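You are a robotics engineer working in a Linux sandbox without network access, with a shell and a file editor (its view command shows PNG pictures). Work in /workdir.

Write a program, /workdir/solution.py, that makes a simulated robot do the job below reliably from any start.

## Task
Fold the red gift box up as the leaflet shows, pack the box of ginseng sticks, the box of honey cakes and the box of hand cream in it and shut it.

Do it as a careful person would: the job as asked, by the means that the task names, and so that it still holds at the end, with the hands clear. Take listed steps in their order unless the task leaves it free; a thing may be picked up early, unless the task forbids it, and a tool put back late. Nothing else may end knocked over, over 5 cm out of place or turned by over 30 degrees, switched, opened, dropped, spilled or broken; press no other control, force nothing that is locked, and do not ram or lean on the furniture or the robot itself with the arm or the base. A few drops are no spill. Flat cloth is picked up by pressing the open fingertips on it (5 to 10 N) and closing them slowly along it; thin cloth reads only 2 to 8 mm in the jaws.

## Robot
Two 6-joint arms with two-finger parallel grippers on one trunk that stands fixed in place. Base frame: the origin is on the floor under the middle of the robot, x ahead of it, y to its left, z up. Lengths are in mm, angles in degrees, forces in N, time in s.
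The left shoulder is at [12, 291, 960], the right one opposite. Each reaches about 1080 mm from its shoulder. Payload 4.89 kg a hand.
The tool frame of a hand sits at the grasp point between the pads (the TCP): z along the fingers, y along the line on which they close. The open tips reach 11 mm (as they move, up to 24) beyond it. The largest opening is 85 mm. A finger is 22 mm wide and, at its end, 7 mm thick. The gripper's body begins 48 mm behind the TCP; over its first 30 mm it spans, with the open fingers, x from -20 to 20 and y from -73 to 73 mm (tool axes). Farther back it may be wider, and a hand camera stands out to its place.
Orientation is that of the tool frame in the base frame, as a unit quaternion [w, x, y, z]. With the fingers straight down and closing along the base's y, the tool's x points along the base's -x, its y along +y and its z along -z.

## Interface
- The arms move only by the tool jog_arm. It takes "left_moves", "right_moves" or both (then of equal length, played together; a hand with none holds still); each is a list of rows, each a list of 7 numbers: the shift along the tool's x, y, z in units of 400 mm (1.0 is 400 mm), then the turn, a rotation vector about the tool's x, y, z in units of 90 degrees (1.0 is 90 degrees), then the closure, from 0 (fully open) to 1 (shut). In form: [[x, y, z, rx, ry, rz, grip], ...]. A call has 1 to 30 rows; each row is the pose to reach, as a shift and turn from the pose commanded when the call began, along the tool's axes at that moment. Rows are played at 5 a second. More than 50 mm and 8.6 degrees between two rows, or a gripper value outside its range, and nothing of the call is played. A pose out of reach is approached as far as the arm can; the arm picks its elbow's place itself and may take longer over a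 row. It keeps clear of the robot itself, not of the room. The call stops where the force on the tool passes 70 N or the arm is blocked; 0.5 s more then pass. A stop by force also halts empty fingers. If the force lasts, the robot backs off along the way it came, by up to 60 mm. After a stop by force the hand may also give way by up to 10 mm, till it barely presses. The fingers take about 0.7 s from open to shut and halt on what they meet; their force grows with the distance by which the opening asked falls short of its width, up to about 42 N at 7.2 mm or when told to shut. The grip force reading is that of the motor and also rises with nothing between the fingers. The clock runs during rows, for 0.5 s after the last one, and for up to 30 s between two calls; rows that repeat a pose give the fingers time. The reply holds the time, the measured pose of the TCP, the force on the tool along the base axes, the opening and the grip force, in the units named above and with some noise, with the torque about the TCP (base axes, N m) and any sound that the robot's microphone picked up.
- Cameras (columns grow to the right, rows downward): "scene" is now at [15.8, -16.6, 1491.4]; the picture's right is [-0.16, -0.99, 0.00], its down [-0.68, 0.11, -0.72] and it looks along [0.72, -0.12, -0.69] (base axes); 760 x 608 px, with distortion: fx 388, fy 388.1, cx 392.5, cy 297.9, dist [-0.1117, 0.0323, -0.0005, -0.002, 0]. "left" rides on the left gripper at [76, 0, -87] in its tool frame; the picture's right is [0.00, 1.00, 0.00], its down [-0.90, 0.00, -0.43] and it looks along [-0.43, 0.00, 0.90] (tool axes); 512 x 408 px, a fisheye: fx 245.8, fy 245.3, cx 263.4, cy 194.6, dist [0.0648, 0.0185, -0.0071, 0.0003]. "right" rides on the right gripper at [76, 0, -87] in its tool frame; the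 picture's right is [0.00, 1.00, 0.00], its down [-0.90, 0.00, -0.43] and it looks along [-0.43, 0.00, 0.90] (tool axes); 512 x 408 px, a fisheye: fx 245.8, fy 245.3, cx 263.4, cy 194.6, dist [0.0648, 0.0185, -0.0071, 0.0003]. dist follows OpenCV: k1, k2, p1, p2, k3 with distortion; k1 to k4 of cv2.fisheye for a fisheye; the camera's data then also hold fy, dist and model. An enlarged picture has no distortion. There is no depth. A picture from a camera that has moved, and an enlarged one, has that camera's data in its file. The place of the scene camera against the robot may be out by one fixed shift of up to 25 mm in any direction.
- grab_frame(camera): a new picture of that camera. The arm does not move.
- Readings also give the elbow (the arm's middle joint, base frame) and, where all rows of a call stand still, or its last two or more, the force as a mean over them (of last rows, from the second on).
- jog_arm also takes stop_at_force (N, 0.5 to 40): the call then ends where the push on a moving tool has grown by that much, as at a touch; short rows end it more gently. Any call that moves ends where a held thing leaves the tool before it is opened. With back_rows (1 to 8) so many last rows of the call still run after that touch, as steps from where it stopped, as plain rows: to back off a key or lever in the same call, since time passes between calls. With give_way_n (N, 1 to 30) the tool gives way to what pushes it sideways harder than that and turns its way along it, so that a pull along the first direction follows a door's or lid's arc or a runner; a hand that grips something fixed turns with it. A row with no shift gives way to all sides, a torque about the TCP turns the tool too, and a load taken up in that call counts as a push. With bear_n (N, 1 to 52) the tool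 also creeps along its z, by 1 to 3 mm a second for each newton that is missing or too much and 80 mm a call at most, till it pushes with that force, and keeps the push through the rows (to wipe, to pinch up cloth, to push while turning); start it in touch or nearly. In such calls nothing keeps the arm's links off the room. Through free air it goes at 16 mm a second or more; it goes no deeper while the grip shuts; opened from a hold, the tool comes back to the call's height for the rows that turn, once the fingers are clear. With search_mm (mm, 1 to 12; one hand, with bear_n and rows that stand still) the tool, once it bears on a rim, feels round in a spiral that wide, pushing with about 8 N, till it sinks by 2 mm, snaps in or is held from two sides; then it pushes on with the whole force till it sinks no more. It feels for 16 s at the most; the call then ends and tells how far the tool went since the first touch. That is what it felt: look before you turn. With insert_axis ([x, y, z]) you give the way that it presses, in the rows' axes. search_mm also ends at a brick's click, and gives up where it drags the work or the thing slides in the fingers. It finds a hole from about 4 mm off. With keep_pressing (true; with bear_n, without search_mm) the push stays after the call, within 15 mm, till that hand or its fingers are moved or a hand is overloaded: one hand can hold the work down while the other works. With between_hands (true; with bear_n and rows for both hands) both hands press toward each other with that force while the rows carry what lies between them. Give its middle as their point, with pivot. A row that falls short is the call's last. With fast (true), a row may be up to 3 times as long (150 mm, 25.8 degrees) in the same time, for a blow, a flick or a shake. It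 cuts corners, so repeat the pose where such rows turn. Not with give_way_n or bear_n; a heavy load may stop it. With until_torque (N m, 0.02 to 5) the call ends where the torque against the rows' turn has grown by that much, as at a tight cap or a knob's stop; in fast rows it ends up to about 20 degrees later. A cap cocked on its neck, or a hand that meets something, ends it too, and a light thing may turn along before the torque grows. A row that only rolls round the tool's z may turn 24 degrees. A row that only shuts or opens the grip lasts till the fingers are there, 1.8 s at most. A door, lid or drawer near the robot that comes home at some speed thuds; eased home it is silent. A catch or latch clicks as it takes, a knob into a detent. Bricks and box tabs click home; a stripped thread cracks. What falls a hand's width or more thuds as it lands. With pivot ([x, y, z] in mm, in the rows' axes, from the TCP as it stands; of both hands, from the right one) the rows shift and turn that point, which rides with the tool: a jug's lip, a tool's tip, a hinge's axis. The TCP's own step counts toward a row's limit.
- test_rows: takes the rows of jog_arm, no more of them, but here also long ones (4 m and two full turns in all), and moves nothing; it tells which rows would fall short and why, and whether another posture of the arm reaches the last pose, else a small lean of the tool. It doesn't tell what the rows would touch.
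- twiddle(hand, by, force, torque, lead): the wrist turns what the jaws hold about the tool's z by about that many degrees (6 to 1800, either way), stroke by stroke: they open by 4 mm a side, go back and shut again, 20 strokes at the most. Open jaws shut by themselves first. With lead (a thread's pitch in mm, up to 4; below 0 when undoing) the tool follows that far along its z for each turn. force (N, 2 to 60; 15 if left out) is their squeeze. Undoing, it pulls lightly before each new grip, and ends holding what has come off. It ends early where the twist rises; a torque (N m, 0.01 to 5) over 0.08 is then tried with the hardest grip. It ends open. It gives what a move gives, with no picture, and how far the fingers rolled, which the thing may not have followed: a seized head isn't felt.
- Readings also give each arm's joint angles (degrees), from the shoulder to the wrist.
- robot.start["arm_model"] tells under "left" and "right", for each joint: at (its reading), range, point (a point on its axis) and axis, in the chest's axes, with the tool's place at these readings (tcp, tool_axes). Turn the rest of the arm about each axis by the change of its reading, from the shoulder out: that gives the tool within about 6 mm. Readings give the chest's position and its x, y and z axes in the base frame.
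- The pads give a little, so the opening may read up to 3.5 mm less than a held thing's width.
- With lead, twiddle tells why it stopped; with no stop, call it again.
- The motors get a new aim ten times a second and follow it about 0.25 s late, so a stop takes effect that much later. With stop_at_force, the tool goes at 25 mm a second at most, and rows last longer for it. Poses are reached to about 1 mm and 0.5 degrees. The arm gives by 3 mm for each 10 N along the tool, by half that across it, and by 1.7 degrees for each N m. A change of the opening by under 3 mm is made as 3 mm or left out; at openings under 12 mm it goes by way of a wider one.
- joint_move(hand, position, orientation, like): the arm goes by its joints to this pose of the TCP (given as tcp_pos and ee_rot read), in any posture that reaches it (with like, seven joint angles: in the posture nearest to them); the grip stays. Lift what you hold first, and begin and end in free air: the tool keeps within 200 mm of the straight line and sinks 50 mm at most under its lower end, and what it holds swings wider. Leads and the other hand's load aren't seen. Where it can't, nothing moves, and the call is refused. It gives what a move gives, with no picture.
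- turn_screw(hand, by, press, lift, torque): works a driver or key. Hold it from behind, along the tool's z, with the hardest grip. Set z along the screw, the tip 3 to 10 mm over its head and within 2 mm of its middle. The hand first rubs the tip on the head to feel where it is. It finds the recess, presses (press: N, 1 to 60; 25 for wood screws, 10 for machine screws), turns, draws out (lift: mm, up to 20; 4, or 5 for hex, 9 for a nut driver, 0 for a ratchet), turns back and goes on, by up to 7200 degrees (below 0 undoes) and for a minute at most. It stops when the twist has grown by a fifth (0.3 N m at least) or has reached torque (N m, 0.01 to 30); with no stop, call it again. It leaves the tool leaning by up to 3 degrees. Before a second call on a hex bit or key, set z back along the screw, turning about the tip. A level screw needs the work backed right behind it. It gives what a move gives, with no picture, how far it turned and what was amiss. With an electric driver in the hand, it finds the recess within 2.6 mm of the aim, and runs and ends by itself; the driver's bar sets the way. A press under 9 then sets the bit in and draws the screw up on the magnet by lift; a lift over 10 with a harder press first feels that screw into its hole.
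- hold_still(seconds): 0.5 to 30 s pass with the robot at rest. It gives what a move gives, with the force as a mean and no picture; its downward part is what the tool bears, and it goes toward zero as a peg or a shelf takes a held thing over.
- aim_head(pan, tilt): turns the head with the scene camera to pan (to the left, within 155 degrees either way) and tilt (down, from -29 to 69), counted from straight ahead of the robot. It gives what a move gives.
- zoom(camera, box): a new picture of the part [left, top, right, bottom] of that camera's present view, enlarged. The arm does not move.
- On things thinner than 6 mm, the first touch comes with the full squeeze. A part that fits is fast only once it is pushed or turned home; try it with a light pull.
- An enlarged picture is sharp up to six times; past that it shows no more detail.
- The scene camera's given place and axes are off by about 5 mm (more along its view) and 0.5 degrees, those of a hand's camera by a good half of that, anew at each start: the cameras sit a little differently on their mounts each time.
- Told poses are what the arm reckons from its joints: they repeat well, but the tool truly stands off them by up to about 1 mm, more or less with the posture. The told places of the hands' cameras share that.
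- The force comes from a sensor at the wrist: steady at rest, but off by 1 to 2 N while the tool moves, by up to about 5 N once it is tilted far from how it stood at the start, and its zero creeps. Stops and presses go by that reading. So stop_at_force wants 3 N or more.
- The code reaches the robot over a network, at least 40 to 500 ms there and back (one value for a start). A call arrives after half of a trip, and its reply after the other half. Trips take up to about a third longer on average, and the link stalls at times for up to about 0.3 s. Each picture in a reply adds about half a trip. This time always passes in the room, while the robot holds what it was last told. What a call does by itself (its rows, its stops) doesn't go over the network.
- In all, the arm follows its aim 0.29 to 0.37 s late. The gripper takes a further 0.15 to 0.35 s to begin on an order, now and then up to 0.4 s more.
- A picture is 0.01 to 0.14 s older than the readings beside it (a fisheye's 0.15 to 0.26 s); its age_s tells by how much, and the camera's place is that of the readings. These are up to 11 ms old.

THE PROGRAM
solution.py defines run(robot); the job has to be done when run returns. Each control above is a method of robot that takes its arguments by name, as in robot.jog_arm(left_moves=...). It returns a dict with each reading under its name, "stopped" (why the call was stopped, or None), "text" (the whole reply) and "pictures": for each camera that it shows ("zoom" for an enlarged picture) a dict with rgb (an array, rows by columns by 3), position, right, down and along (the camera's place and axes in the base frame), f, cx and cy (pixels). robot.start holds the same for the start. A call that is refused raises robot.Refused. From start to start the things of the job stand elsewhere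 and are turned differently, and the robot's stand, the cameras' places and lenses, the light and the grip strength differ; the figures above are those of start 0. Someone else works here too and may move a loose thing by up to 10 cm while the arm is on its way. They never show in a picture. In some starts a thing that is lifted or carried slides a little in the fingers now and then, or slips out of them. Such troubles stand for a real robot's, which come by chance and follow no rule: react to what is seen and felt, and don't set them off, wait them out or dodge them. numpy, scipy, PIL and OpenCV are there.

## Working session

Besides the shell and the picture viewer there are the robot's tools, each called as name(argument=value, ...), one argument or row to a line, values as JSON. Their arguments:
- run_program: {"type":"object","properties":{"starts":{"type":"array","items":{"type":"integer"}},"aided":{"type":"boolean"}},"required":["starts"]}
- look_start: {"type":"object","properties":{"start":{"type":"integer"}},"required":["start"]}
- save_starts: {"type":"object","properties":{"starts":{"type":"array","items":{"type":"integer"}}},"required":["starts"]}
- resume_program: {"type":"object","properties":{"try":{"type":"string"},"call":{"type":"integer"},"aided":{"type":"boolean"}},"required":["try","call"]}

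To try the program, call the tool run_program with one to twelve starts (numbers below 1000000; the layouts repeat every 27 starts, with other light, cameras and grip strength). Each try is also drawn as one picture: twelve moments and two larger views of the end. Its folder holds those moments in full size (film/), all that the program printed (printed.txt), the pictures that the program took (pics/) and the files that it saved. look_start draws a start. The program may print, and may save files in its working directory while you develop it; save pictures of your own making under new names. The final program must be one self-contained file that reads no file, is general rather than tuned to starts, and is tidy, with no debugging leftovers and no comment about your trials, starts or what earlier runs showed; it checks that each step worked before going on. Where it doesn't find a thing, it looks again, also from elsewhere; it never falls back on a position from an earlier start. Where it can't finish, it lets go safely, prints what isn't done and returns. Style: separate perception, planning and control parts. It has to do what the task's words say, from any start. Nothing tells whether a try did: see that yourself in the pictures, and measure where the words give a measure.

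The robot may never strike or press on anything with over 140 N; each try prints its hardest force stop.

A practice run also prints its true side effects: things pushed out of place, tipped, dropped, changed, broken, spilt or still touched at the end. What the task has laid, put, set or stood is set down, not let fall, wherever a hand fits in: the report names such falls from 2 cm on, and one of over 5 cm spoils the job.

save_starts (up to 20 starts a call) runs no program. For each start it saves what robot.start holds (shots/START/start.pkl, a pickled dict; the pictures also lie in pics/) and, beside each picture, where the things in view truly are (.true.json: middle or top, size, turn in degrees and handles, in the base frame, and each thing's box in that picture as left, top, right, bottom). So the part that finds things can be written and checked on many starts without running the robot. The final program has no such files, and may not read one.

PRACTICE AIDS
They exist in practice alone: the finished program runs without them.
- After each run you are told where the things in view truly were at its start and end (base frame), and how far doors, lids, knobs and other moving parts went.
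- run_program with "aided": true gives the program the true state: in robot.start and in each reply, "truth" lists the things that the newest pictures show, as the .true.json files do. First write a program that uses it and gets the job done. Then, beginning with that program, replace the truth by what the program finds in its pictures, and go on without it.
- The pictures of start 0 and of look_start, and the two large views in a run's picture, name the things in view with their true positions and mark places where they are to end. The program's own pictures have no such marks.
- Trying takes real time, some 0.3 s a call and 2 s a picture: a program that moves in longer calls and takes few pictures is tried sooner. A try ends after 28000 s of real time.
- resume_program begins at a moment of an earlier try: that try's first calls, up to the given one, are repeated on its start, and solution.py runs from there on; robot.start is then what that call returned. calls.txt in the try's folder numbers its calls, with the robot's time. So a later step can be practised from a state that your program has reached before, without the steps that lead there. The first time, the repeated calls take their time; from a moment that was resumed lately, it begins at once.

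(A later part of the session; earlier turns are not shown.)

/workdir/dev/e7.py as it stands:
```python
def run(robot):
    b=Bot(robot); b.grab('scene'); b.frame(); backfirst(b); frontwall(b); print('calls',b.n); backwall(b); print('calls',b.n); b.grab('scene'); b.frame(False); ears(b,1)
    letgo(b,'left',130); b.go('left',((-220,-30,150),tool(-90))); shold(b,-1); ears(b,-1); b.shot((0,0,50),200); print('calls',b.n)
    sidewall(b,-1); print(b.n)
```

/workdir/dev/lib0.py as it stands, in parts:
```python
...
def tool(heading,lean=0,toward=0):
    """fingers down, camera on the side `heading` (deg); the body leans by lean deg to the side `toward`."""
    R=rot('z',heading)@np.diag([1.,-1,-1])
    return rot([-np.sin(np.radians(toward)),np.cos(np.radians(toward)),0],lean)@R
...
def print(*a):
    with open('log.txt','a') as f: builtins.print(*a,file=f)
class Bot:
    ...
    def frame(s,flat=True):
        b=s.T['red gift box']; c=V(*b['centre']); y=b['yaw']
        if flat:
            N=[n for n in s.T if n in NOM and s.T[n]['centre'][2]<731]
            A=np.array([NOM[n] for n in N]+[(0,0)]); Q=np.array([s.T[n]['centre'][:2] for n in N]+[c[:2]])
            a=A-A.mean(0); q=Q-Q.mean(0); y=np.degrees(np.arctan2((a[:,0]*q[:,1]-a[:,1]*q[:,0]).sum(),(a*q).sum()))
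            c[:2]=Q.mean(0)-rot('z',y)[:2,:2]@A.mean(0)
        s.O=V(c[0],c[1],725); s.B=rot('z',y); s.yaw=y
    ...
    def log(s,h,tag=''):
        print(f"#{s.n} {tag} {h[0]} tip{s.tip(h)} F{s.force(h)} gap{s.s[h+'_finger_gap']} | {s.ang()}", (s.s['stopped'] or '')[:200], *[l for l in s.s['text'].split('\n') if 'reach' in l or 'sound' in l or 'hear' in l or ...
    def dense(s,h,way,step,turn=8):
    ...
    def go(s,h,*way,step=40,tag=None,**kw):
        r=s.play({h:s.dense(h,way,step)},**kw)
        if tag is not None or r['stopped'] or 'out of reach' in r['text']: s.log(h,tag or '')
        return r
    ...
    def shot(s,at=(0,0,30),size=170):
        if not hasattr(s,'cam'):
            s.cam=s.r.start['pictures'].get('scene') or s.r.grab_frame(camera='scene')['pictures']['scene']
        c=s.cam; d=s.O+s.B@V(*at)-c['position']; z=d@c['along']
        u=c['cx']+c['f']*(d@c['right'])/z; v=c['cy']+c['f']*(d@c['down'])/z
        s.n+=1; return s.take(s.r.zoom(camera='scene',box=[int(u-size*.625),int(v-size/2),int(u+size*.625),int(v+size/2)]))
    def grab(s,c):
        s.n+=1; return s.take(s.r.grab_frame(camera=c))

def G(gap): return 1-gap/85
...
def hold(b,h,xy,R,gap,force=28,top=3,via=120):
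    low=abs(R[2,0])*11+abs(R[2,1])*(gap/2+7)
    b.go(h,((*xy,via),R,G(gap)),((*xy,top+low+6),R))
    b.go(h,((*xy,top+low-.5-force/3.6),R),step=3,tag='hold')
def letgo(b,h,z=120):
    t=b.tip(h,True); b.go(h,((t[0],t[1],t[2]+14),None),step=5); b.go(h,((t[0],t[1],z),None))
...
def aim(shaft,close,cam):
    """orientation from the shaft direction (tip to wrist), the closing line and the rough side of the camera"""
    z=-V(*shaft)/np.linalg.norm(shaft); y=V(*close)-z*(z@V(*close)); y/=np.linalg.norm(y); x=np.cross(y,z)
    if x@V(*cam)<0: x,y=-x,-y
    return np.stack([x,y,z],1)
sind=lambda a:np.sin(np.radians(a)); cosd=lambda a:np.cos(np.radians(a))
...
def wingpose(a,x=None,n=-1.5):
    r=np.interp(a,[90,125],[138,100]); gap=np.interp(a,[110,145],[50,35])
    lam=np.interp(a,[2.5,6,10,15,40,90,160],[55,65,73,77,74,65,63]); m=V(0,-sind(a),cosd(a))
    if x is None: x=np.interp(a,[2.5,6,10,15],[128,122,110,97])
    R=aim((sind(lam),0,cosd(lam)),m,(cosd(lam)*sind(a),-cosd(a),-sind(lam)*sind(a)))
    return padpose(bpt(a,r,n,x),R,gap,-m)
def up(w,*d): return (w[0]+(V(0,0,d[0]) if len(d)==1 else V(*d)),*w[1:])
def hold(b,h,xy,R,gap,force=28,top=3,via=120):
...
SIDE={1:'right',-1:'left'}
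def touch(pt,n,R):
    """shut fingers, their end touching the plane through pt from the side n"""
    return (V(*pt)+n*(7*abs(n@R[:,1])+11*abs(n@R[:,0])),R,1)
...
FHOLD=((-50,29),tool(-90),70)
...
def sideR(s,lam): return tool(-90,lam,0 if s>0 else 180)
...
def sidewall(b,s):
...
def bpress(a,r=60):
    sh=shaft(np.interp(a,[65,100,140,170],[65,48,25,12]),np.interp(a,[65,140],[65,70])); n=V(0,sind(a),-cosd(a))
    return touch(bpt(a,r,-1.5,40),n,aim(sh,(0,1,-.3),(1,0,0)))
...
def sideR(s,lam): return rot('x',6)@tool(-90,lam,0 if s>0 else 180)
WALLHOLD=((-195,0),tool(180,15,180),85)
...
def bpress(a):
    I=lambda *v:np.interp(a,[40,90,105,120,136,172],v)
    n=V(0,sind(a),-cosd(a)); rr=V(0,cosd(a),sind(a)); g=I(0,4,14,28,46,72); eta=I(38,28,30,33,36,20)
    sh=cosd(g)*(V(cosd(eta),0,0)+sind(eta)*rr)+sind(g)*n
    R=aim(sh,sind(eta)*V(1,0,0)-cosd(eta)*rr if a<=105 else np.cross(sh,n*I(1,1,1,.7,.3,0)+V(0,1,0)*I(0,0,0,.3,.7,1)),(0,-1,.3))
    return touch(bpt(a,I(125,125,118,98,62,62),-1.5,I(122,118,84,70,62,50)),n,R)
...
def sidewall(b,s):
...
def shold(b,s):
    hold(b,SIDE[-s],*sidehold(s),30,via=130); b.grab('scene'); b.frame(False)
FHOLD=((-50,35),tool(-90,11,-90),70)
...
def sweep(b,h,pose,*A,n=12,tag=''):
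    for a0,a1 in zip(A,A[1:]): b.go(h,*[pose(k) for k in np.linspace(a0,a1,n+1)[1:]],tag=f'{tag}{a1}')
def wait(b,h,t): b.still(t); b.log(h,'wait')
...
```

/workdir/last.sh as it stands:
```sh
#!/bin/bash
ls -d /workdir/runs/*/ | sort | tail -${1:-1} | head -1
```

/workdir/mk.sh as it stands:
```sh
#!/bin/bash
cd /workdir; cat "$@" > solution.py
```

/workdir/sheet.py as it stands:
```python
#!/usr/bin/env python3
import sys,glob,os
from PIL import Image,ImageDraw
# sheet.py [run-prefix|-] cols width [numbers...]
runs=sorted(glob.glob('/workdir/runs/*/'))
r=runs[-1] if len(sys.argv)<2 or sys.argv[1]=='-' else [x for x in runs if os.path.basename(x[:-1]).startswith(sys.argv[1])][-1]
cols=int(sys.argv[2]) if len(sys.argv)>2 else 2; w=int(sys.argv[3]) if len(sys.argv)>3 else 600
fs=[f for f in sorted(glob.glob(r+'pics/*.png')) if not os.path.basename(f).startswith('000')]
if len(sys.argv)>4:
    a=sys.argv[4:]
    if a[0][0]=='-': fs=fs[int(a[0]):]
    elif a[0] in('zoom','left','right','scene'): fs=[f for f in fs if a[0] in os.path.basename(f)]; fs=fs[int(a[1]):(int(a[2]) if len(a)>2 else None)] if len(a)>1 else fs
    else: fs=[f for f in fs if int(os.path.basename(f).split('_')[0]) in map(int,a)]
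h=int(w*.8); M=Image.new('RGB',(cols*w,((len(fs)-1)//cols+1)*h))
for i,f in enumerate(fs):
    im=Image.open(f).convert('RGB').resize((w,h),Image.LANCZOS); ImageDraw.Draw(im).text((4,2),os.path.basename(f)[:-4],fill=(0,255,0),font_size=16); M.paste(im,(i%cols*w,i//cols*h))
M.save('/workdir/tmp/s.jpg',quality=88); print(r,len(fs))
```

```bash
cd /workdir; sed -e 's/tip\[[^]]*\]//' $(./last.sh)/log.txt | cut -c1-150; ./sheet.py - 2 600 zoom
```

```text
#9 hold l  F[-0.7  0.5 11.2] gap60.8 | B=-1 F=6 box[-0. -3.  8.] y0 t6 
#10 under r  F[-1.9 -0.2  0.2] gap48.4 | B=-1 F=6 box[-0. -3.  8.] y0 t6 
#17 hold l  F[-0.9 -2.2 27.3] gap73.2 | B=4 F=11 lo=1 L=1 rw=8 box[-1. -3.  1.] y0 t0 
#19 a20 r  F[-0.4 -0.2 -2.8] gap48.8 | B=15 F=11 lo=1 L=7 rw=15 box[-1. -3.  1.] y0 t0 
#20 a72 r  F[-0.4  1.6  0. ] gap48.8 | B=67 F=11 lo=1 L=8 rw=10 box[-1. -3.  1.] y0 t0 
#21 wait r  F[-0.8  0.9  0.3] gap48.4 | B=67 F=11 lo=1 L=8 rw=10 box[-1. -3.  1.] y0 t0 
#22 a30 r  F[-2.4  0.1  0.6] gap48.4 | B=34 F=11 lo=1 L=1 rw=3 box[-1. -3.  1.] y0 t0 
#23 off r  F[-2.9  0.4  0.4] gap48.4 | B=31 F=11 lo=1 rw=2 box[-1. -3.  1.] y0 t0 
#25 under r  F[-1.9 -0.9  0.4] gap30.8 | B=30 F=17 box[0. 0. 1.] y0 t0 
#26 f96 r  F[-3.  -3.2 -0.2] gap30.8 | B=30 F=93 box[0. 1. 1.] y1 t0 
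#27 f155 r  F[ -0.1 -10.2  12.6] gap31.2 | B=30 F=147 lfe=-26 rfe=-26 box[0. 1. 1.] y1 t0 
#28 wait r  F[-0.5 -6.5  8.5] gap30.8 | B=30 F=150 lfe=-38 rfe=-38 box[0. 2. 1.] y1 t0 
#29 f78 r  F[-2.1  0.1  0.2] gap54.4 | B=30 F=88 lfe=-19 rfe=-19 box[0. 2. 1.] y1 t0 
#30 off r  F[-2.   0.2  1.2] gap54.4 | B=30 F=88 lfe=-19 rfe=-19 box[0. 2. 1.] y1 t0 
calls 30
#31  l  F[-0.2  0.1  0.4] gap80.0 | B=30 F=88 lfe=-19 rfe=-19 box[0. 0. 4.] y1 t2 stopped in row 3 (left hand): the held thing left the tool; the comm
#37 hold l  F[-0.2 -3.4 27.4] gap87.6 | B=29 F=88 lfe=-19 li=5 lo=-1 lt=-6 rfe=-19 box[ 0.2  9.  26. ] y1 t23 
#39 SHORT r  F[-1.3 -1.2 -0.1] gap0.0 | lfe=-19 li=6 lo=-2 lt=-6 rw=2 box[ 0.  0. 26.] y0 t23  right hand out of reach, approached as far as the arm c
Traceback (most recent call last):
  File "/workdir/./sheet.py", line 17, in <module>
    M.save('/workdir/tmp/s.jpg',quality=88); print(r,len(fs))
    ~~~~~~^^^^^^^^^^^^^^^^^^^^^^^^^^^^^^^^^
    save_handler(self, fp, filename)
    ~~~~~~~~~~~~^^^^^^^^^^^^^^^^^^^^
    ImageFile._save(
    ~~~~~~~~~~~~~~~^
        im, fp, [ImageFile._Tile("jpeg", (0, 0) + im.size, 0, rawmode)], bufsize
        ^^^^^^^^^^^^^^^^^^^^^^^^^^^^^^^^^^^^^^^^^^^^^^^^^^^^^^^^^^^^^^^^^^^^^^^^
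    )
    ^
    _encode_tile(im, fp, tile, bufsize, fh)
    ~~~~~~~~~~~~^^^^^^^^^^^^^^^^^^^^^^^^^^^
    encoder.setimage(im.im, extents)
    ~~~~~~~~~~~~~~~~^^^^^^^^^^^^^^^^
ValueError: cannot write empty image
```

View /workdir/tmp/s.jpg

```bash
cd /workdir
cat >> dev/lib0.py <<'EOF'
def backfirst(b):
    w=wingpose(2.5,185); b.go('right',((200,-60,150),None),up(w,100))
    letgo(b,'left',80); hold(b,'left',(-20,-112),tool(-90),60,12,via=80)
    b.go('right',w,wingpose(2.5,132),step=15,tag='under')
    letgo(b,'left',60); hold(b,'left',(5,0),tool(-90,24,-120),85,25,via=60); b.grab('scene')
    sweep(b,'right',wingpose,2.5,20,102,n=16,tag='a'); wait(b,'right',5)
    sweep(b,'right',wingpose,102,42,n=10,tag='a'); b.go('right',up(wingpose(42),90,0,20),tag='off')
    letgo(b,'left',40); hold(b,'left',*FHOLD,28,via=40)
def backwall(b,top=157):
    letgo(b,'left',130); hold(b,'left',*WALLHOLD,28,via=130); b.grab('scene'); b.frame(False)
    w=bpress(36); b.go('right',((280,100,130),tool(-60,45,10),1),up(w,70,0,25),w,tag='behind')
    sweep(b,'right',bpress,36,100,136,top,tag='a'); wait(b,'right',8); b.shot((0,0,50),200)
    sweep(b,'right',bpress,top,136,100,78,n=9,tag='a')
    b.go('right',up(bpress(78),90,0,30),tag='off')
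EOF
./mk.sh dev/lib0.py dev/e7.py
```

```text
(no output)
```

resume_program(
  try="020_start0",
  call=25,
  aided=true,
)

```text
start 0: the program ran to its end; ended at 346 s after 110 calls; force stops 0; side effects: gift box is still touched; gift box left inner is still touched; picture: runs/030_start0/film.png
truly, at the start (base frame, mm): red gift box middle [716.0, -73.0, 726.0], turned -13.0 degrees; box of ginseng sticks middle [931.0, -406.0, 737.0], turned -40.0 degrees; red gift box inside top [717.0, -69.0, 728.0], turned -13.0 degrees; box of honey cakes middle [991.0, -335.0, 737.0], turned -40.0 degrees; box of hand cream middle [1050.0, -265.0, 737.0], turned -40.0 degrees; red gift box front wall middle [695.0, -167.0, 726.0], turned to 0.0 degrees (shut 90.0, open 0.0); red gift box left back ear middle [620.0, 47.0, 726.0], turned to 0.0 degrees (shut 90.0, open 0.0); red gift box left lid wing middle [647.0, 139.0, 726.0], turned to 0.0 degrees (shut 90.0, open 0.0); red gift box left front ear middle [577.0, -138.0, 726.0], turned to -0.0 degrees (shut 90.0, open 0.0); red gift box left wall top middle [544.0, -33.0, 726.0], turned to 0.0 degrees (shut 90.0, open 0.0); red gift box left inner wall middle [505.0, -24.0, 726.0], turned to 0.0 degrees (shut 90.0, open 0.0); red gift box left outer wall middle [584.0, -43.0, 726.0], turned to -0.0 degrees (shut 90.0, open 0.0); red gift box right front ear middle [813.0, -193.0, 726.0], turned to -0.0 degrees (shut 90.0, open 0.0); red gift box back wall middle [738.0, 21.0, 726.0], turned to -0.0 degrees (shut 90.0, open 0.0); red gift box lid middle [760.0, 113.0, 726.0], turned to -0.0 degrees (shut 90.0, open 0.0); red gift box tuck flap middle [780.0, 202.0, 726.0], turned to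 -0.0 degrees (shut 90.0, open 0.0)
truly, at the end (base frame, mm): red gift box middle [580.0, 58.0, 726.0], turned -88.0 degrees; box of ginseng sticks middle [931.0, -406.0, 737.0], turned -40.0 degrees; red gift box inside top [584.0, 58.0, 728.0], turned -88.0 degrees; box of honey cakes middle [991.0, -335.0, 737.0], turned -40.0 degrees; box of hand cream middle [1050.0, -265.0, 737.0], turned -40.0 degrees; red gift box left inner wall middle [577.0, 148.0, 768.0], turned to 114.3 degrees (shut 90.0, open 0.0); red gift box left outer wall middle [576.0, 156.0, 764.0], turned to 90.0 degrees (shut 90.0, open 0.0); red gift box left wall top middle [577.0, 153.0, 803.0], turned to 62.2 degrees (shut 90.0, open 0.0); red gift box left front ear middle [539.0, 152.0, 766.0], turned to 89.6 degrees (shut 90.0, open 0.0); red gift box right front ear middle [545.0, -39.0, 766.0], turned to 89.1 degrees (shut 90.0, open 0.0); red gift box left back ear middle [615.0, 154.0, 766.0], turned to 90.2 degrees (shut 90.0, open 0.0); red gift box right back ear middle [622.0, -38.0, 766.0], turned to 85.5 degrees (shut 90.0, open 0.0); red gift box right outer wall middle [584.0, -78.0, 726.0], turned to 0.0 degrees (shut 90.0, open 0.0); red gift box right wall top middle [586.0, -119.0, 727.0], turned to 0.1 degrees (shut 90.0, open 0.0); red gift box front wall middle [516.0, 56.0, 763.0], turned to 82.2 degrees (shut 90.0, open 0.0); red gift box back wall middle [645.0, 60.0, 764.0], turned to 80.7 degrees (shut 90.0, open 0.0)
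truly, parts that move: red gift box front wall turns from 90 (shut) to 0 (open) degrees: 0 at the start, 0 to 150.4 on the way, 82.2 at the end; red gift box left back ear turns from 90 (shut) to 0 (open) degrees: 0 at the start, -35.3 to 148.2 on the way, 90.2 at the end; red gift box left lid wing turns from 90 (shut) to 0 (open) degrees: 0 at the start, 0 to 0 on the way, 0 at the end; red gift box left front ear turns from 90 (shut) to 0 (open) degrees: -0 at the start, -41.4 to 147.5 on the way, 89.6 at the end; red gift box left wall top turns from 90 (shut) to 0 (open) degrees: 0 at the start, -0.7 to 70.3 on the way, 62.2 at the end; red gift box left inner wall turns from 90 (shut) to 0 (open) degrees: 0 at the start, 0 to 114.3 on the way, 114.3 at the end; red gift box left outer wall turns from 90 (shut) to 0 (open) degrees: -0 at the start, -0 to 90.3 on the way, 90 at the end; red gift box right front ear turns from 90 (shut) to 0 (open) degrees: -0 at the start, -41.4 to 151.7 on the way, 89.1 at the end
```

```bash
cd /workdir; sed -e 's/tip\[[^]]*\]//' $(./last.sh)/log.txt | cut -c1-150; ./sheet.py - 2 600 zoom 2>&1 | tail -1
```

```text
#9 hold l  F[ 0.1  0.1 11.3] gap60.8 | B=-1 F=6 box[-0. -3.  8.] y0 t6 
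#10 under r  F[-1.1  0.   3.2] gap51.2 | B=-1 F=6 box[-0. -3.  8.] y0 t6 
#18 hold l  F[-7.5  1.  20.6] gap85.2 | B=4 F=11 L=1 rw=8 box[-0. -4.  1.] y0 t0 
#20 a20 r  F[-1.2  0.7 -2.5] gap51.6 | B=15 F=11 L=6 rw=16 box[-0. -3.  1.] y0 t0 
#21 a102 r  F[-2.   0.9  1.5] gap51.6 | B=96 F=11 L=7 rw=5 box[-0. -3.  1.] y0 t0 
#22 wait r  F[-1.4  1.1  0.9] gap51.6 | B=97 F=11 L=6 rw=5 box[-0. -3.  1.] y0 t0 
#23 a42 r  F[-2.4 -0.7  0.5] gap51.2 | B=47 F=11 L=1 rw=4 box[-0. -4.  1.] y0 t0 
#24 off r  F[-2.4 -0.3  0.5] gap51.2 | B=47 F=11 L=1 rw=4 box[-0. -4.  1.] y0 t0 
#31 hold l  F[-1.  -1.8 25.5] gap72.8 | B=47 F=11 L=1 rw=4 box[-0. -4.  1.] y0 t0 
#33 under r  F[-2.  -1.   0.3] gap31.6 | B=47 F=16 L=1 box[0. 1. 1.] y0 t0 
#34 f96 r  F[-2.5 -3.5 -1.2] gap29.2 | B=47 F=93 L=1 box[1. 1. 1.] y1 t0 
#35 f155 r  F[  0.5 -10.8  12.3] gap29.6 | B=47 F=147 lfe=-27 L=1 rfe=-27 box[1. 2. 1.] y1 t0 
#36 wait r  F[-0.4 -6.9  7. ] gap29.6 | B=47 F=150 lfe=-41 L=1 rfe=-41 box[1. 2. 1.] y1 t0 
#37 f78 r  F[-2.3  0.2  0.9] gap54.4 | B=47 F=89 lfe=-21 L=1 rfe=-21 box[1. 2. 1.] y1 t0 
#38 off r  F[-2.1  0.1  0.6] gap54.4 | B=47 F=89 lfe=-21 L=1 rfe=-21 box[1. 2. 1.] y1 t0 
calls 38
#39  l  F[0.3 0.3 0. ] gap80.0 | B=46 F=89 lfe=-21 L=1 rfe=-21 box[2. 1. 2.] y1 t0 stopped in row 3 (left hand): the held thing left the tool; the com
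#44 hold l  F[ 1.6 -2.4 26. ] gap86.0 | F=89 lfe=-21 rfe=-21 box[2. 1. 2.] y1 t0 
#46 behind r  F[-1.8 -0.7  0. ] gap0.0 | B=46 lfe=-21 L=1 rw=4 box[0. 0. 2.] y0 t0 
#47 a100 r  F[-1.   0.6  0.5] gap0.0 | lfe=-21 li=1 lt=-1 L=3 rw=5 box[0. 0. 2.] y0 t0 
#48 a136 r  F[-0.2  0.   1.7] gap0.0 | B=133 lfe=-21 li=1 lt=-1 L=2 rfe=-21 rw=4 box[0. 0. 2.] y0 t0 
#49 a157 r  F[ 9.1  8.2 18.2] gap0.0 | B=146 F=89 lbe=-18 li=1 lt=-1 L=1 rbe=-18 rfe=-21 rw=4 box[-0.1 -2.   1. ] y-1 t0 
#50 wait r  F[5.1 4.5 9.7] gap0.0 | B=150 F=81 lbe=-35 li=1 lt=-1 L=-1 rbe=-35 rfe=-21 rw=3 box[-0.1 -2.   1. ] y-1 t0 
#52 a136 r  F[-1.5 -0.3  0.1] gap0.0 | B=132 lbe=-17 lfe=-21 li=1 lt=-1 rbe=-17 rfe=-21 rw=3 box[-0.1 -2.   2. ] y-1 t0 
#53 a100 r  F[-2.5 -0.2  0.3] gap0.0 | B=98 lbe=-17 lfe=-21 li=1 lt=-1 rbe=-17 rw=3 box[-0.1 -2.   2. ] y-1 t0 
#54 a78 r  F[-2.1 -1.   0.3] gap0.0 | lbe=-17 lfe=-21 li=1 lt=-1 rbe=-17 rw=3 box[-0.1 -2.   2. ] y-1 t0 
#55 off r  F[-1.9 -0.4  0. ] gap0.0 | B=89 F=81 lbe=-17 lfe=-21 li=1 lt=-1 rbe=-17 rw=3 box[-0.1 -2.   2. ] y-1 t0 
calls 55
#58 ear90 r  F[ 0.2 -1.5 -0.2] gap0.0 | F=88 lbe=-17 lfe=-21 li=1 lt=-1 rbe=-17 rfe=87 box[0. 2. 2.] y1 t0 
#59 ear154 r  F[-0.8  0.5 -0.2] gap0.0 | B=89 F=83 lbe=-17 lfe=-21 li=1 lt=-1 rbe=-17 rfe=152 box[0. 2. 2.] y1 t0 
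#60 wait r  F[-1.2  0.2  0. ] gap0.0 | B=89 F=82 lbe=-17 lfe=-21 li=1 lt=-1 rbe=-17 rfe=151 box[0. 2. 2.] y1 t0 
#61 ear76 r  F[-2.5 -0.2  0.3] gap0.0 | F=82 lbe=-17 lfe=-21 li=1 lt=-1 rbe=-17 rfe=89 box[0. 2. 2.] y1 t0 
#62 off r  F[-2.2 -0.6 -0.2] gap0.0 | lbe=-17 lfe=-21 li=1 lt=-1 rbe=-17 rfe=89 rw=3 box[0. 2. 2.] y1 t0 
#64 ear90 r  F[-0.7 -1.1 -0.1] gap0.0 | lbe=-17 lfe=-21 li=1 lt=-1 rbe=86 rfe=89 rw=3 box[0. 2. 2.] y1 t0 
#65 ear154 r  F[-0.4 -1.2  1.2] gap0.0 | B=82 lbe=-17 lfe=-21 li=1 lt=-1 rbe=145 rfe=89 rw=3 box[0. 2. 2.] y1 t0 
#66 wait r  F[-1.  -1.2  1.1] gap0.0 | B=81 lbe=-17 lfe=-21 li=1 lt=-1 rbe=145 rfe=89 rw=3 box[0. 2. 2.] y1 t0 
#67 ear76 r  F[-1.8 -1.  -0.1] gap0.0 | lbe=-17 lfe=-21 li=1 lt=-1 rbe=86 rfe=89 rw=3 box[0. 2. 2.] y1 t0 
#68 off r  F[-2.  -0.8 -0.1] gap0.0 | lbe=-17 lfe=-21 li=1 lt=-1 rbe=86 rfe=89 rw=3 box[0. 2. 2.] y1 t0 
#69  l  F[-0.7  0.1  0.6] gap82.8 | lbe=-17 lfe=-21 li=1 lt=-1 rbe=86 rfe=89 rw=3 box[0. 2. 1.] y1 t0 stopped in row 3 (left hand): the held thing lef
#76 hold r  F[-1.3 -1.4 27.9] gap56.4 | B=80 F=82 li=1 rbe=86 rfe=89 rw=3 box[0. 2. 1.] y1 t0 
#79 ear90 l  F[-1.1 -0.5  0.6] gap0.0 | B=80 F=89 lbe=-17 lfe=85 li=1 lt=-1 rbe=86 rfe=89 box[0. 0. 1.] y0 t0 
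#80 ear154 l  F[-1.1  0.5  0.6] gap0.0 | B=80 F=84 lbe=-17 lfe=148 li=1 lt=-1 rbe=86 rfe=89 box[0. 0. 1.] y0 t0 
#81 wait l  F[-1.   0.4  0.7] gap0.0 | B=80 F=83 lbe=-17 lfe=147 li=1 lt=-1 rbe=86 rfe=89 box[0. 0. 1.] y0 t0 
#82 ear76 l  F[ 0.4 -0.7  0.4] gap0.0 | B=80 F=82 lbe=-17 lfe=86 li=1 lt=-1 rbe=86 rfe=89 box[0. 0. 1.] y0 t0 
#83 off l  F[-0.1 -0.6  0.6] gap0.0 | B=80 F=82 lfe=86 li=1 lt=-1 rbe=86 rfe=89 rw=3 box[0. 0. 1.] y0 t0 
#85 ear90 l  F[-1.1 -0.2  0.6] gap0.0 | B=89 F=82 lbe=86 lfe=86 li=1 lt=-1 rbe=86 rfe=89 box[0. 0. 1.] y0 t0 
#86 ear154 l  F[-1.6 -0.7  0.7] gap0.0 | B=80 F=82 lbe=148 lfe=86 lt=-1 rbe=86 rfe=89 box[0. 0. 1.] y0 t0 
#87 wait l  F[-1.3 -1.   0.4] gap0.0 | B=80 F=82 lbe=148 lfe=86 lt=-1 rbe=86 rfe=89 box[0. 0. 1.] y0 t0 
#88 ear76 l  F[ 0.3 -0.6  0.5] gap0.0 | B=79 F=82 lbe=87 lfe=86 li=1 lt=-1 rbe=86 rfe=89 box[0. 0. 1.] y0 t0 
#89 off l  F[-0.  -0.7  0.2] gap0.0 | B=79 F=82 lbe=87 li=1 lt=-1 rbe=86 rfe=89 box[0. 0. 1.] y0 t0 
calls 90
#93 push3.2 l  F[-4.7 -0.1  4.9] gap36.4 | B=79 F=82 lfe=86 li=1 lt=-1 rbe=86 rfe=89 rw=3 box[0. 0. 1.] y0 t0 
#94 push5.5 l  F[-9.9 -0.9  4.9] gap36.8 | B=79 F=82 lfe=86 lt=-1 rbe=86 rfe=89 rw=3 box[0. 0. 1.] y0 t0 
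#95 lift l  F[-0.6 -0.1 -0.1] gap36.0 | B=79 F=82 lfe=86 li=17 lo=11 lt=8 rbe=86 rfe=89 rw=3 box[0. 0. 1.] y0 t0 
#96 ramp l  F[-1.4 -0.6  0.2] gap36.0 | B=79 F=82 lbe=87 lfe=86 li=17 lo=13 lt=9 rbe=86 rfe=89 box[0. 0. 1.] y0 t0 
#97 up45 l  F[-1.  -1.1  0.1] gap36.0 | B=79 F=82 lfe=86 li=16 lo=36 lt=8 rbe=86 rfe=89 box[0. 0. 1.] y0 t0 
#98 up100 l  F[-1.8 -0.3  0.2] gap36.0 | B=79 F=82 lfe=90 li=17 lo=90 lt=9 rbe=86 rfe=89 box[0. 0. 1.] y0 t0 
#100 free l  F[-0.  -0.3  0.1] gap35.6 | B=79 F=82 li=9 lt=2 rbe=86 rfe=89 rw=3 box[0. 0. 1.] y0 t0 
#101 behind l  F[-0.6 -0.1  0.3] gap70.8 | B=79 F=82 lfe=86 li=9 lo=42 lt=2 rbe=86 rfe=89 rw=3 box[0. 0. 1.] y0 t0 
#102 up l  F[-1.7 -0.4  0.1] gap70.8 | B=79 F=82 lbe=90 lfe=90 li=12 lo=90 lt=5 rbe=86 rfe=89 box[0. 0. 1.] y0 t0 
#103 flat l  F[-0.  -0.8  2.2] gap64.0 | B=79 F=82 lbe=93 lfe=90 li=26 lo=90 lt=63 rbe=86 rfe=89 box[0. 0. 1.] y0 t0 
#105 down-30 l  F[-0.2  0.7  2.4] gap57.2 | B=80 F=82 lbe=93 lfe=89 li=48 lo=89 lt=70 rbe=86 rfe=89 box[0. 0. 1.] y0 t0 
#106 down-51 l  F[0.2 0.4 2.2] gap43.6 | B=80 F=82 lbe=92 lfe=90 li=75 lo=90 lt=66 rbe=86 rfe=89 box[0. 0. 1.] y0 t0 
#107 down-72 l  F[0.1 0.2 1. ] gap27.2 | B=80 F=82 lbe=89 lfe=89 li=99 lo=89 lt=62 rbe=86 rfe=89 box[0. 0. 1.] y0 t0 stopped in row 7 (left hand): the
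#108 down-90 l  F[2.9 1.2 4.5] gap12.4 | B=80 F=82 lbe=90 lfe=90 li=114 lo=90 lt=62 rbe=86 rfe=89 box[0. 0. 1.] y0 t0 
109
/workdir/runs/030_start0/ 4
```

View /workdir/tmp/s.jpg

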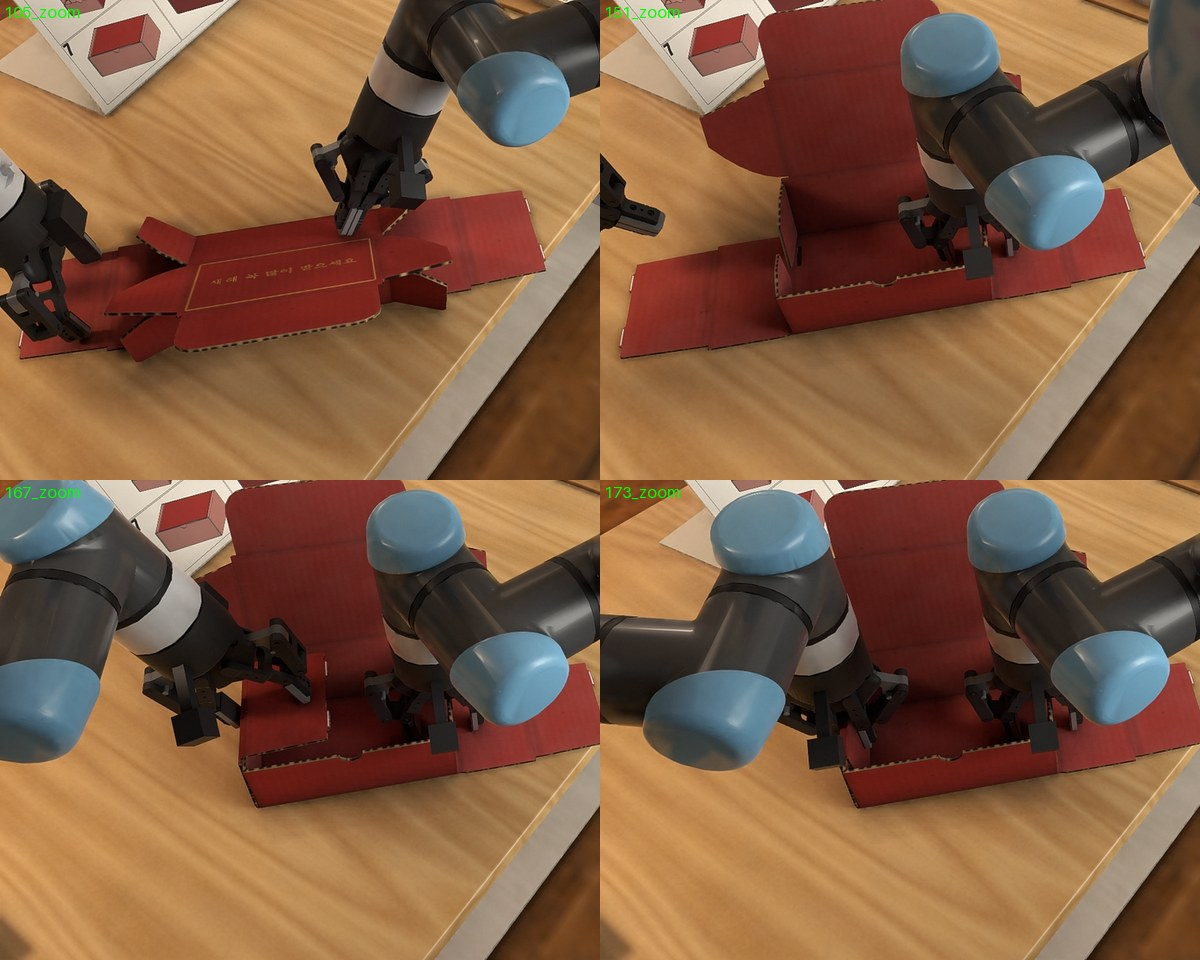

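```bash
cd /workdir; tail -5 runs/030_start0/log.txt | cut -c1-400; grep -n zoom runs/030_start0/calls.txt; tail -3 runs/030_start0/calls.txt
```

```text
#105 down-30 l tip[-72.4   1.6  47.4] F[-0.2  0.7  2.4] gap57.2 | B=80 F=82 lbe=93 lfe=89 li=48 lo=89 lt=70 rbe=86 rfe=89 box[0. 0. 1.] y0 t0 
#106 down-51 l tip[-78.6   1.2  34.5] F[0.2 0.4 2.2] gap43.6 | B=80 F=82 lbe=92 lfe=90 li=75 lo=90 lt=66 rbe=86 rfe=89 box[0. 0. 1.] y0 t0 
#107 down-72 l tip[-86.2   0.5  25.9] F[0.1 0.2 1. ] gap27.2 | B=80 F=82 lbe=89 lfe=89 li=99 lo=89 lt=62 rbe=86 rfe=89 box[0. 0. 1.] y0 t0 stopped in row 7 (left hand): the held thing left the tool; the commanded pose is now the measured one
#108 down-90 l tip[-93.2   0.3  24.1] F[2.9 1.2 4.5] gap12.4 | B=80 F=82 lbe=90 lfe=90 li=114 lo=90 lt=62 rbe=86 rfe=89 box[0. 0. 1.] y0 t0 
109
77:77 185.1 s zoom
116:116 304.4 s zoom
130:130 335.0 s zoom
135:135 345.6 s zoom
133 343.2 s jog_arm
134 345.3 s jog_arm
135 345.6 s zoom
```

```bash
cd /workdir
cat >> dev/lib0.py <<'EOF'
def erectpose(s,t,a):
    wp=bpt if t>0 else fpt; R=aim((s*sind(62)*cosd(8),t*sind(62)*sind(8),cosd(62)),(0,0,1),(0,-1,0))
    return touch(wp(a,48,-1.5,s*80),wp(a,48,-1)-wp(a,48,0),R)
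def erect(b,s):
    h=SIDE[s]
    for t in (1,-1):
        w=erectpose(s,t,68); b.go(h,up(w,s*90,0,30),w); sweep(b,h,lambda a:erectpose(s,t,a),68,95,n=8,tag='erect'); sweep(b,h,lambda a:erectpose(s,t,a),95,75,n=5,tag='erect')
        b.go(h,up(erectpose(s,t,75),s*90,0,30))
def seat(b,s):
    h=SIDE[s]; R=sideR(s,0)
    b.go(h,((s*95,0,24),R,G(4)),((s*95,0,24),R),((s*95,0,24),R),tag='squeeze')
    for z in (21,18,15,12): b.go(h,((s*95,0,z),R),step=1.5,tag=f'z{z}')
    b.go(h,((s*95,0,14),R,G(30)),((s*95,0,14),R),((s*95,0,14),R),tag='open')
EOF
sed -i "s/if 'reach' in l or 'sound' in l or 'hear' in l or 'click' in l/if 'reach' in l or 'ound' in l or 'hear' in l or 'click' in l or 'micro' in l/" dev/lib0.py
cat > dev/e7.py <<'EOF'
def run(robot):
    b=Bot(robot); b.grab('scene'); b.frame(False); erect(b,-1); sidewall(b,-1); print('calls',b.n); seat(b,-1); print(b.s['text']); b.go('left',((-95,-8,130),None),((-220,-20,150),None)); b.shot((-60,0,50),140); b.log('left')
EOF
./mk.sh dev/lib0.py dev/e7.py
```

```text
(no output)
```

resume_program(
  try="030_start0",
  call=116,
  aided=true,
)

```text
start 0: the program ran to its end; ended at 376 s after 37 calls; force stops 0; side effects: gift box is still touched; gift box right side is still touched; picture: runs/031_start0/film.png
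truly, at the start (base frame, mm): red gift box middle [716.0, -73.0, 726.0], turned -13.0 degrees; box of ginseng sticks middle [931.0, -406.0, 737.0], turned -40.0 degrees; red gift box inside top [717.0, -69.0, 728.0], turned -13.0 degrees; box of honey cakes middle [991.0, -335.0, 737.0], turned -40.0 degrees; box of hand cream middle [1050.0, -265.0, 737.0], turned -40.0 degrees; red gift box front wall middle [695.0, -167.0, 726.0], turned to 0.0 degrees (shut 90.0, open 0.0); red gift box left back ear middle [620.0, 47.0, 726.0], turned to 0.0 degrees (shut 90.0, open 0.0); red gift box left lid wing middle [647.0, 139.0, 726.0], turned to 0.0 degrees (shut 90.0, open 0.0); red gift box left front ear middle [577.0, -138.0, 726.0], turned to -0.0 degrees (shut 90.0, open 0.0); red gift box left wall top middle [544.0, -33.0, 726.0], turned to 0.0 degrees (shut 90.0, open 0.0); red gift box left inner wall middle [505.0, -24.0, 726.0], turned to 0.0 degrees (shut 90.0, open 0.0); red gift box left outer wall middle [584.0, -43.0, 726.0], turned to -0.0 degrees (shut 90.0, open 0.0); red gift box right front ear middle [813.0, -193.0, 726.0], turned to -0.0 degrees (shut 90.0, open 0.0); red gift box back wall middle [738.0, 21.0, 726.0], turned to -0.0 degrees (shut 90.0, open 0.0); red gift box lid middle [760.0, 113.0, 726.0], turned to -0.0 degrees (shut 90.0, open 0.0); red gift box tuck flap middle [780.0, 202.0, 726.0], turned to -0.0 degrees (shut 90.0, open 0.0)
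truly, at the end (base frame, mm): red gift box middle [580.0, 59.0, 726.0], turned -88.0 degrees; box of ginseng sticks middle [931.0, -406.0, 737.0], turned -40.0 degrees; red gift box inside top [584.0, 59.0, 728.0], turned -88.0 degrees; box of honey cakes middle [991.0, -335.0, 737.0], turned -40.0 degrees; box of hand cream middle [1050.0, -265.0, 737.0], turned -40.0 degrees; red gift box right front ear middle [550.0, -38.0, 763.0], turned to 89.1 degrees (shut 90.0, open 0.0); red gift box right back ear middle [616.0, -37.0, 763.0], turned to 85.4 degrees (shut 90.0, open 0.0); red gift box right outer wall middle [584.0, -77.0, 726.0], turned to -0.0 degrees (shut 90.0, open 0.0); red gift box right wall top middle [586.0, -118.0, 726.0], turned to 0.3 degrees (shut 90.0, open 0.0); red gift box front wall middle [520.0, 57.0, 764.0], turned to 88.7 degrees (shut 90.0, open 0.0); red gift box back wall middle [640.0, 60.0, 764.0], turned to 89.2 degrees (shut 90.0, open 0.0); red gift box right inner wall middle [587.0, -158.0, 727.0], turned to -0.0 degrees (shut 90.0, open 0.0); red gift box right lid wing middle [643.0, -55.0, 859.0], turned to 2.8 degrees (shut 90.0, open 0.0); red gift box left lid wing middle [637.0, 175.0, 859.0], turned to 0.8 degrees (shut 90.0, open 0.0); red gift box lid middle [641.0, 60.0, 859.0], turned to 0.2 degrees (shut 90.0, open 0.0); red gift box left wall top middle [577.0, 154.0, 802.0], turned to 80.7 degrees (shut 90.0, open 0.0)
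truly, parts that move: red gift box front wall turns from 90 (shut) to 0 (open) degrees: 0 at the start, 0 to 150.4 on the way, 88.7 at the end; red gift box left back ear turns from 90 (shut) to 0 (open) degrees: 0 at the start, -35.3 to 148.2 on the way, 89.5 at the end; red gift box left lid wing turns from 90 (shut) to 0 (open) degrees: 0 at the start, 0 to 0.9 on the way, 0.8 at the end; red gift box left front ear turns from 90 (shut) to 0 (open) degrees: -0 at the start, -41.4 to 147.5 on the way, 89.5 at the end; red gift box left wall top turns from 90 (shut) to 0 (open) degrees: 0 at the start, -0.7 to 98.9 on the way, 80.7 at the end; red gift box left inner wall turns from 90 (shut) to 0 (open) degrees: 0 at the start, 0 to 108.9 on the way, 98.7 at the end; red gift box left outer wall turns from 90 (shut) to 0 (open) degrees: -0 at the start, -0 to 90.3 on the way, 89.7 at the end; red gift box right front ear turns from 90 (shut) to 0 (open) degrees: -0 at the start, -41.4 to 151.7 on the way, 89.1 at the end
```

```bash
cd /workdir; sed -e 's/tip\[[^]]*\]//' $(./last.sh)/log.txt | cut -c1-190; ./sheet.py - 2 600 zoom -2 2>&1 | tail -1
```

```text
#3 erect95 l  F[0.5 4.  0.2] gap0.0 | B=92 F=82 lbe=87 lfe=86 lw=1 lt=-1 rbe=86 rfe=89 box[-0. -1.  1.] y0 t0 
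#4 erect75 l  F[-0.3 -0.9  0.7] gap0.0 | B=90 F=82 lbe=87 lfe=86 lw=1 lt=-1 rbe=86 rfe=89 box[-0. -1.  1.] y0 t0 
#7 erect95 l  F[-1.2 -5.6  0.4] gap0.0 | B=90 F=92 lbe=87 lfe=86 lt=-1 rbe=86 rfe=89 rw=3 box[0. 0. 1.] y0 t0 
#8 erect75 l  F[-0.1 -0.1  0.4] gap0.0 | B=90 F=90 lbe=87 lfe=86 lt=-1 rbe=86 rfe=89 rw=3 box[0. 0. 1.] y0 t0 
#12 push3.2 l  F[-6.3 -1.1  4.5] gap36.8 | B=90 F=90 lfe=86 lt=-1 rbe=86 rfe=89 rw=3 box[0. 0. 1.] y0 t0 
#13 push4.2 l  F[-8.5 -2.4  5. ] gap37.2 | B=90 F=90 lfe=86 lt=-1 rbe=86 rfe=89 rw=3 box[0. 0. 1.] y0 t0 
#14 lift l  F[-0.4 -0.6 -0.2] gap36.0 | B=90 F=90 li=17 lw=1 lo=11 lt=9 rbe=86 rfe=89 rw=3 box[0. 0. 1.] y0 t0 
#15 ramp l  F[-1.  -0.1 -0.1] gap36.4 | B=90 F=90 lbe=87 lfe=86 li=17 lo=13 lt=9 rbe=86 rfe=89 box[0. 0. 1.] y0 t0 
#16 up45 l  F[-0.7 -0.8 -0.2] gap36.4 | B=90 F=90 lbe=87 lfe=86 li=16 lw=1 lo=36 lt=8 rbe=86 rfe=89 box[0. 0. 1.] y0 t0 
#17 up100 l  F[-1.7 -0.1  0.7] gap36.4 | B=90 F=89 li=16 lw=1 lo=90 lt=10 rbe=86 rfe=89 box[0. 0. 1.] y0 t0 
#19 free l  F[ 0.4 -0.1  0.2] gap36.0 | B=89 F=89 li=9 lw=1 lt=2 rbe=86 rfe=89 rw=3 box[0. 0. 1.] y0 t0 
#20 behind l  F[-0.3 -0.5  0.8] gap70.0 | B=89 F=89 lfe=86 li=9 lo=42 lt=2 rbe=86 rfe=89 rw=3 box[0. 0. 1.] y0 t0 
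#21 up l  F[-1.4 -0.2  0.5] gap70.0 | B=89 F=89 lbe=90 lfe=90 li=13 lw=1 lo=90 lt=6 rbe=86 rfe=89 box[0. 0. 1.] y0 t0 
#22 flat l  F[-0.1  0.1  2.3] gap64.0 | F=89 lbe=90 lfe=90 li=24 lw=1 lo=90 lt=63 rbe=86 rfe=89 box[0. 0. 1.] y0 t0 
#24 down-30 l  F[-0.2  0.6  1.9] gap57.2 | B=89 F=89 lbe=90 lfe=90 li=23 lw=1 lo=90 lt=93 rbe=86 rfe=89 box[0. 0. 1.] y0 t0 
#25 down-51 l  F[-0.5  0.2  2.8] gap42.8 | B=89 F=89 lbe=90 lfe=90 li=40 lw=1 lo=90 lt=99 rbe=86 rfe=89 box[0. 0. 1.] y0 t0 
#26 down-72 l  F[-0.5  0.6  2.9] gap26.0 | B=89 F=89 lbe=90 lfe=90 li=62 lw=1 lo=90 lt=99 rbe=86 rfe=89 box[0. 0. 1.] y0 t0 
#27 down-90 l  F[14.4  0.6  8.2] gap24.0 | B=89 F=89 lbe=90 lfe=90 li=69 lw=1 lo=89 lt=95 rbe=86 rfe=89 box[0. 0. 1.] y0 t0 
calls 28
#29 squeeze l  F[-5.2 -2.2 10.2] gap9.6 | B=89 F=89 lbe=90 lfe=90 li=109 lw=1 lo=90 lt=71 rbe=85 rfe=89 box[-1.  0.  1.] y0 t0 
#30 z21 l  F[-6.1 -4.2 17.3] gap9.6 | B=89 F=89 lbe=90 lfe=90 li=109 lw=1 lo=90 lt=71 rbe=85 rfe=89 box[-1.  0.  1.] y0 t0 
#31 z18 l  F[-7.  -6.1 24.5] gap9.6 | B=89 F=89 lbe=90 lfe=90 li=108 lw=1 lo=90 lt=72 rbe=85 rfe=89 box[-1.  0.  1.] y0 t0 
#32 z15 l  F[-7.4 -7.3 29.6] gap9.6 | B=89 F=89 lbe=90 lfe=90 li=100 lw=1 lo=90 lt=80 rbe=85 rfe=89 box[-1.  0.  1.] y0 t0  heard: click, click
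#33 z12 l  F[-6.9 -4.7 31.5] gap9.6 | B=89 F=89 lbe=90 lfe=90 li=100 lw=1 lo=90 lt=80 rbe=85 rfe=89 box[-1.  0.  1.] y0 t0 
#34 open l  F[-0.5  0.1  0.3] gap30.4 | B=89 F=89 lbe=90 lfe=90 li=99 lw=1 lo=90 lt=81 rbe=85 rfe=89 box[-1.  0.  1.] y0 t0 
time_s: 373.0
left_tcp_pos: [573.9, 152.2, 762.1]
left_ee_rot: [0.052, -0.017, 0.998, -0.001]
left_contact_force: [0.1, 0.5, 0.3]
left_mean force: [0.22, 0.24, 0.02]
left_moment: [-0.08, 0.02, 0.0]
left_finger_gap: 30.4
left_gripper_force: 0.0
left_joint angles: [14.8, 32.2, 0.0, 114.5, 152.5, 91.5, 16.7]
left_elbow: [277.0, 355.1, 1320.0]
right_tcp_pos: [578.3, -31.1, 747.8]
right_ee_rot: [0.057, -0.003, 0.998, -0.01]
right_contact_force: [-1.7, 0.6, 27.8]
right_mean force: [-1.93, 0.45, 28.2]
right_moment: [-0.2, 0.02, -0.05]
right_finger_gap: 56.4
right_gripper_force: 8.9
right_joint angles: [26.4, 39.9, 0.0, 101.8, 146.9, 93.9, 25.9]
right_elbow: [300.8, -292.8, 1286.0]
left joints allow a turn about the tool's z of: [190.0, -150.0]
chest position: [-0.4, 0.0, 960.1]
chest axes: [[1.0, 0.0, 0.0005], [0.0, 1.0, 0.0], [-0.0005, 0.0, 1.0]]
head pan, tilt: [-9.3, 43.5]
#36  l  F[ 0.1 -0.4  0.2] gap30.4 | B=89 F=89 lw=1 lo=90 lt=81 rbe=85 rfe=89 rw=3 box[-1.  0.  1.] y0 t0 
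/workdir/runs/031_start0/ 2
```

View /workdir/tmp/s.jpg

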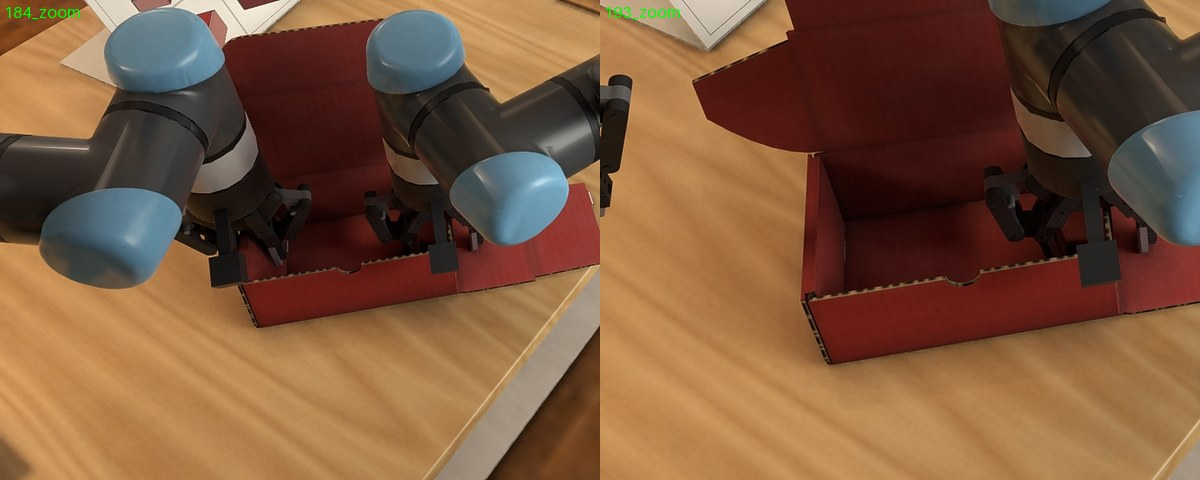

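```bash
cd /workdir; tail -4 runs/031_start0/calls.txt
cat > dev/e7.py <<'EOF'
def run(robot):
    b=Bot(robot); b.grab('scene'); b.frame(False)
    letgo(b,'right',130); b.go('right',((230,-20,140),None)); shold(b,1); sidewall(b,1); print('calls',b.n)
    h='right'; s=1; R=sideR(s,0)
    b.go(h,((s*95,0,24),R,1),((s*95,0,24),R),((s*95,0,24),R),tag='squeeze')
    b.go(h,((s*95,0,24),R,G(40)),((s*95,0,24),R),((s*95,0,24),R),tag='open')
    b.go(h,((95,-10,120),R),((95,-10,120),R,1),((95,0,84),R),tag='above')
    for z in (77,75,73,71,69,67): b.go(h,((95,0,z),R),step=1.5,tag=f'z{z}')
    b.go(h,((95,-10,130),R),((220,-20,150),None)); letgo(b,'left',130); b.go('left',((-220,-20,150),None)); b.shot((0,0,50),160); b.log('left')
EOF
./mk.sh dev/lib0.py dev/e7.py
```

```text
150 371.5 s jog_arm
151 373.0 s jog_arm
152 375.4 s jog_arm
153 375.6 s zoom
```

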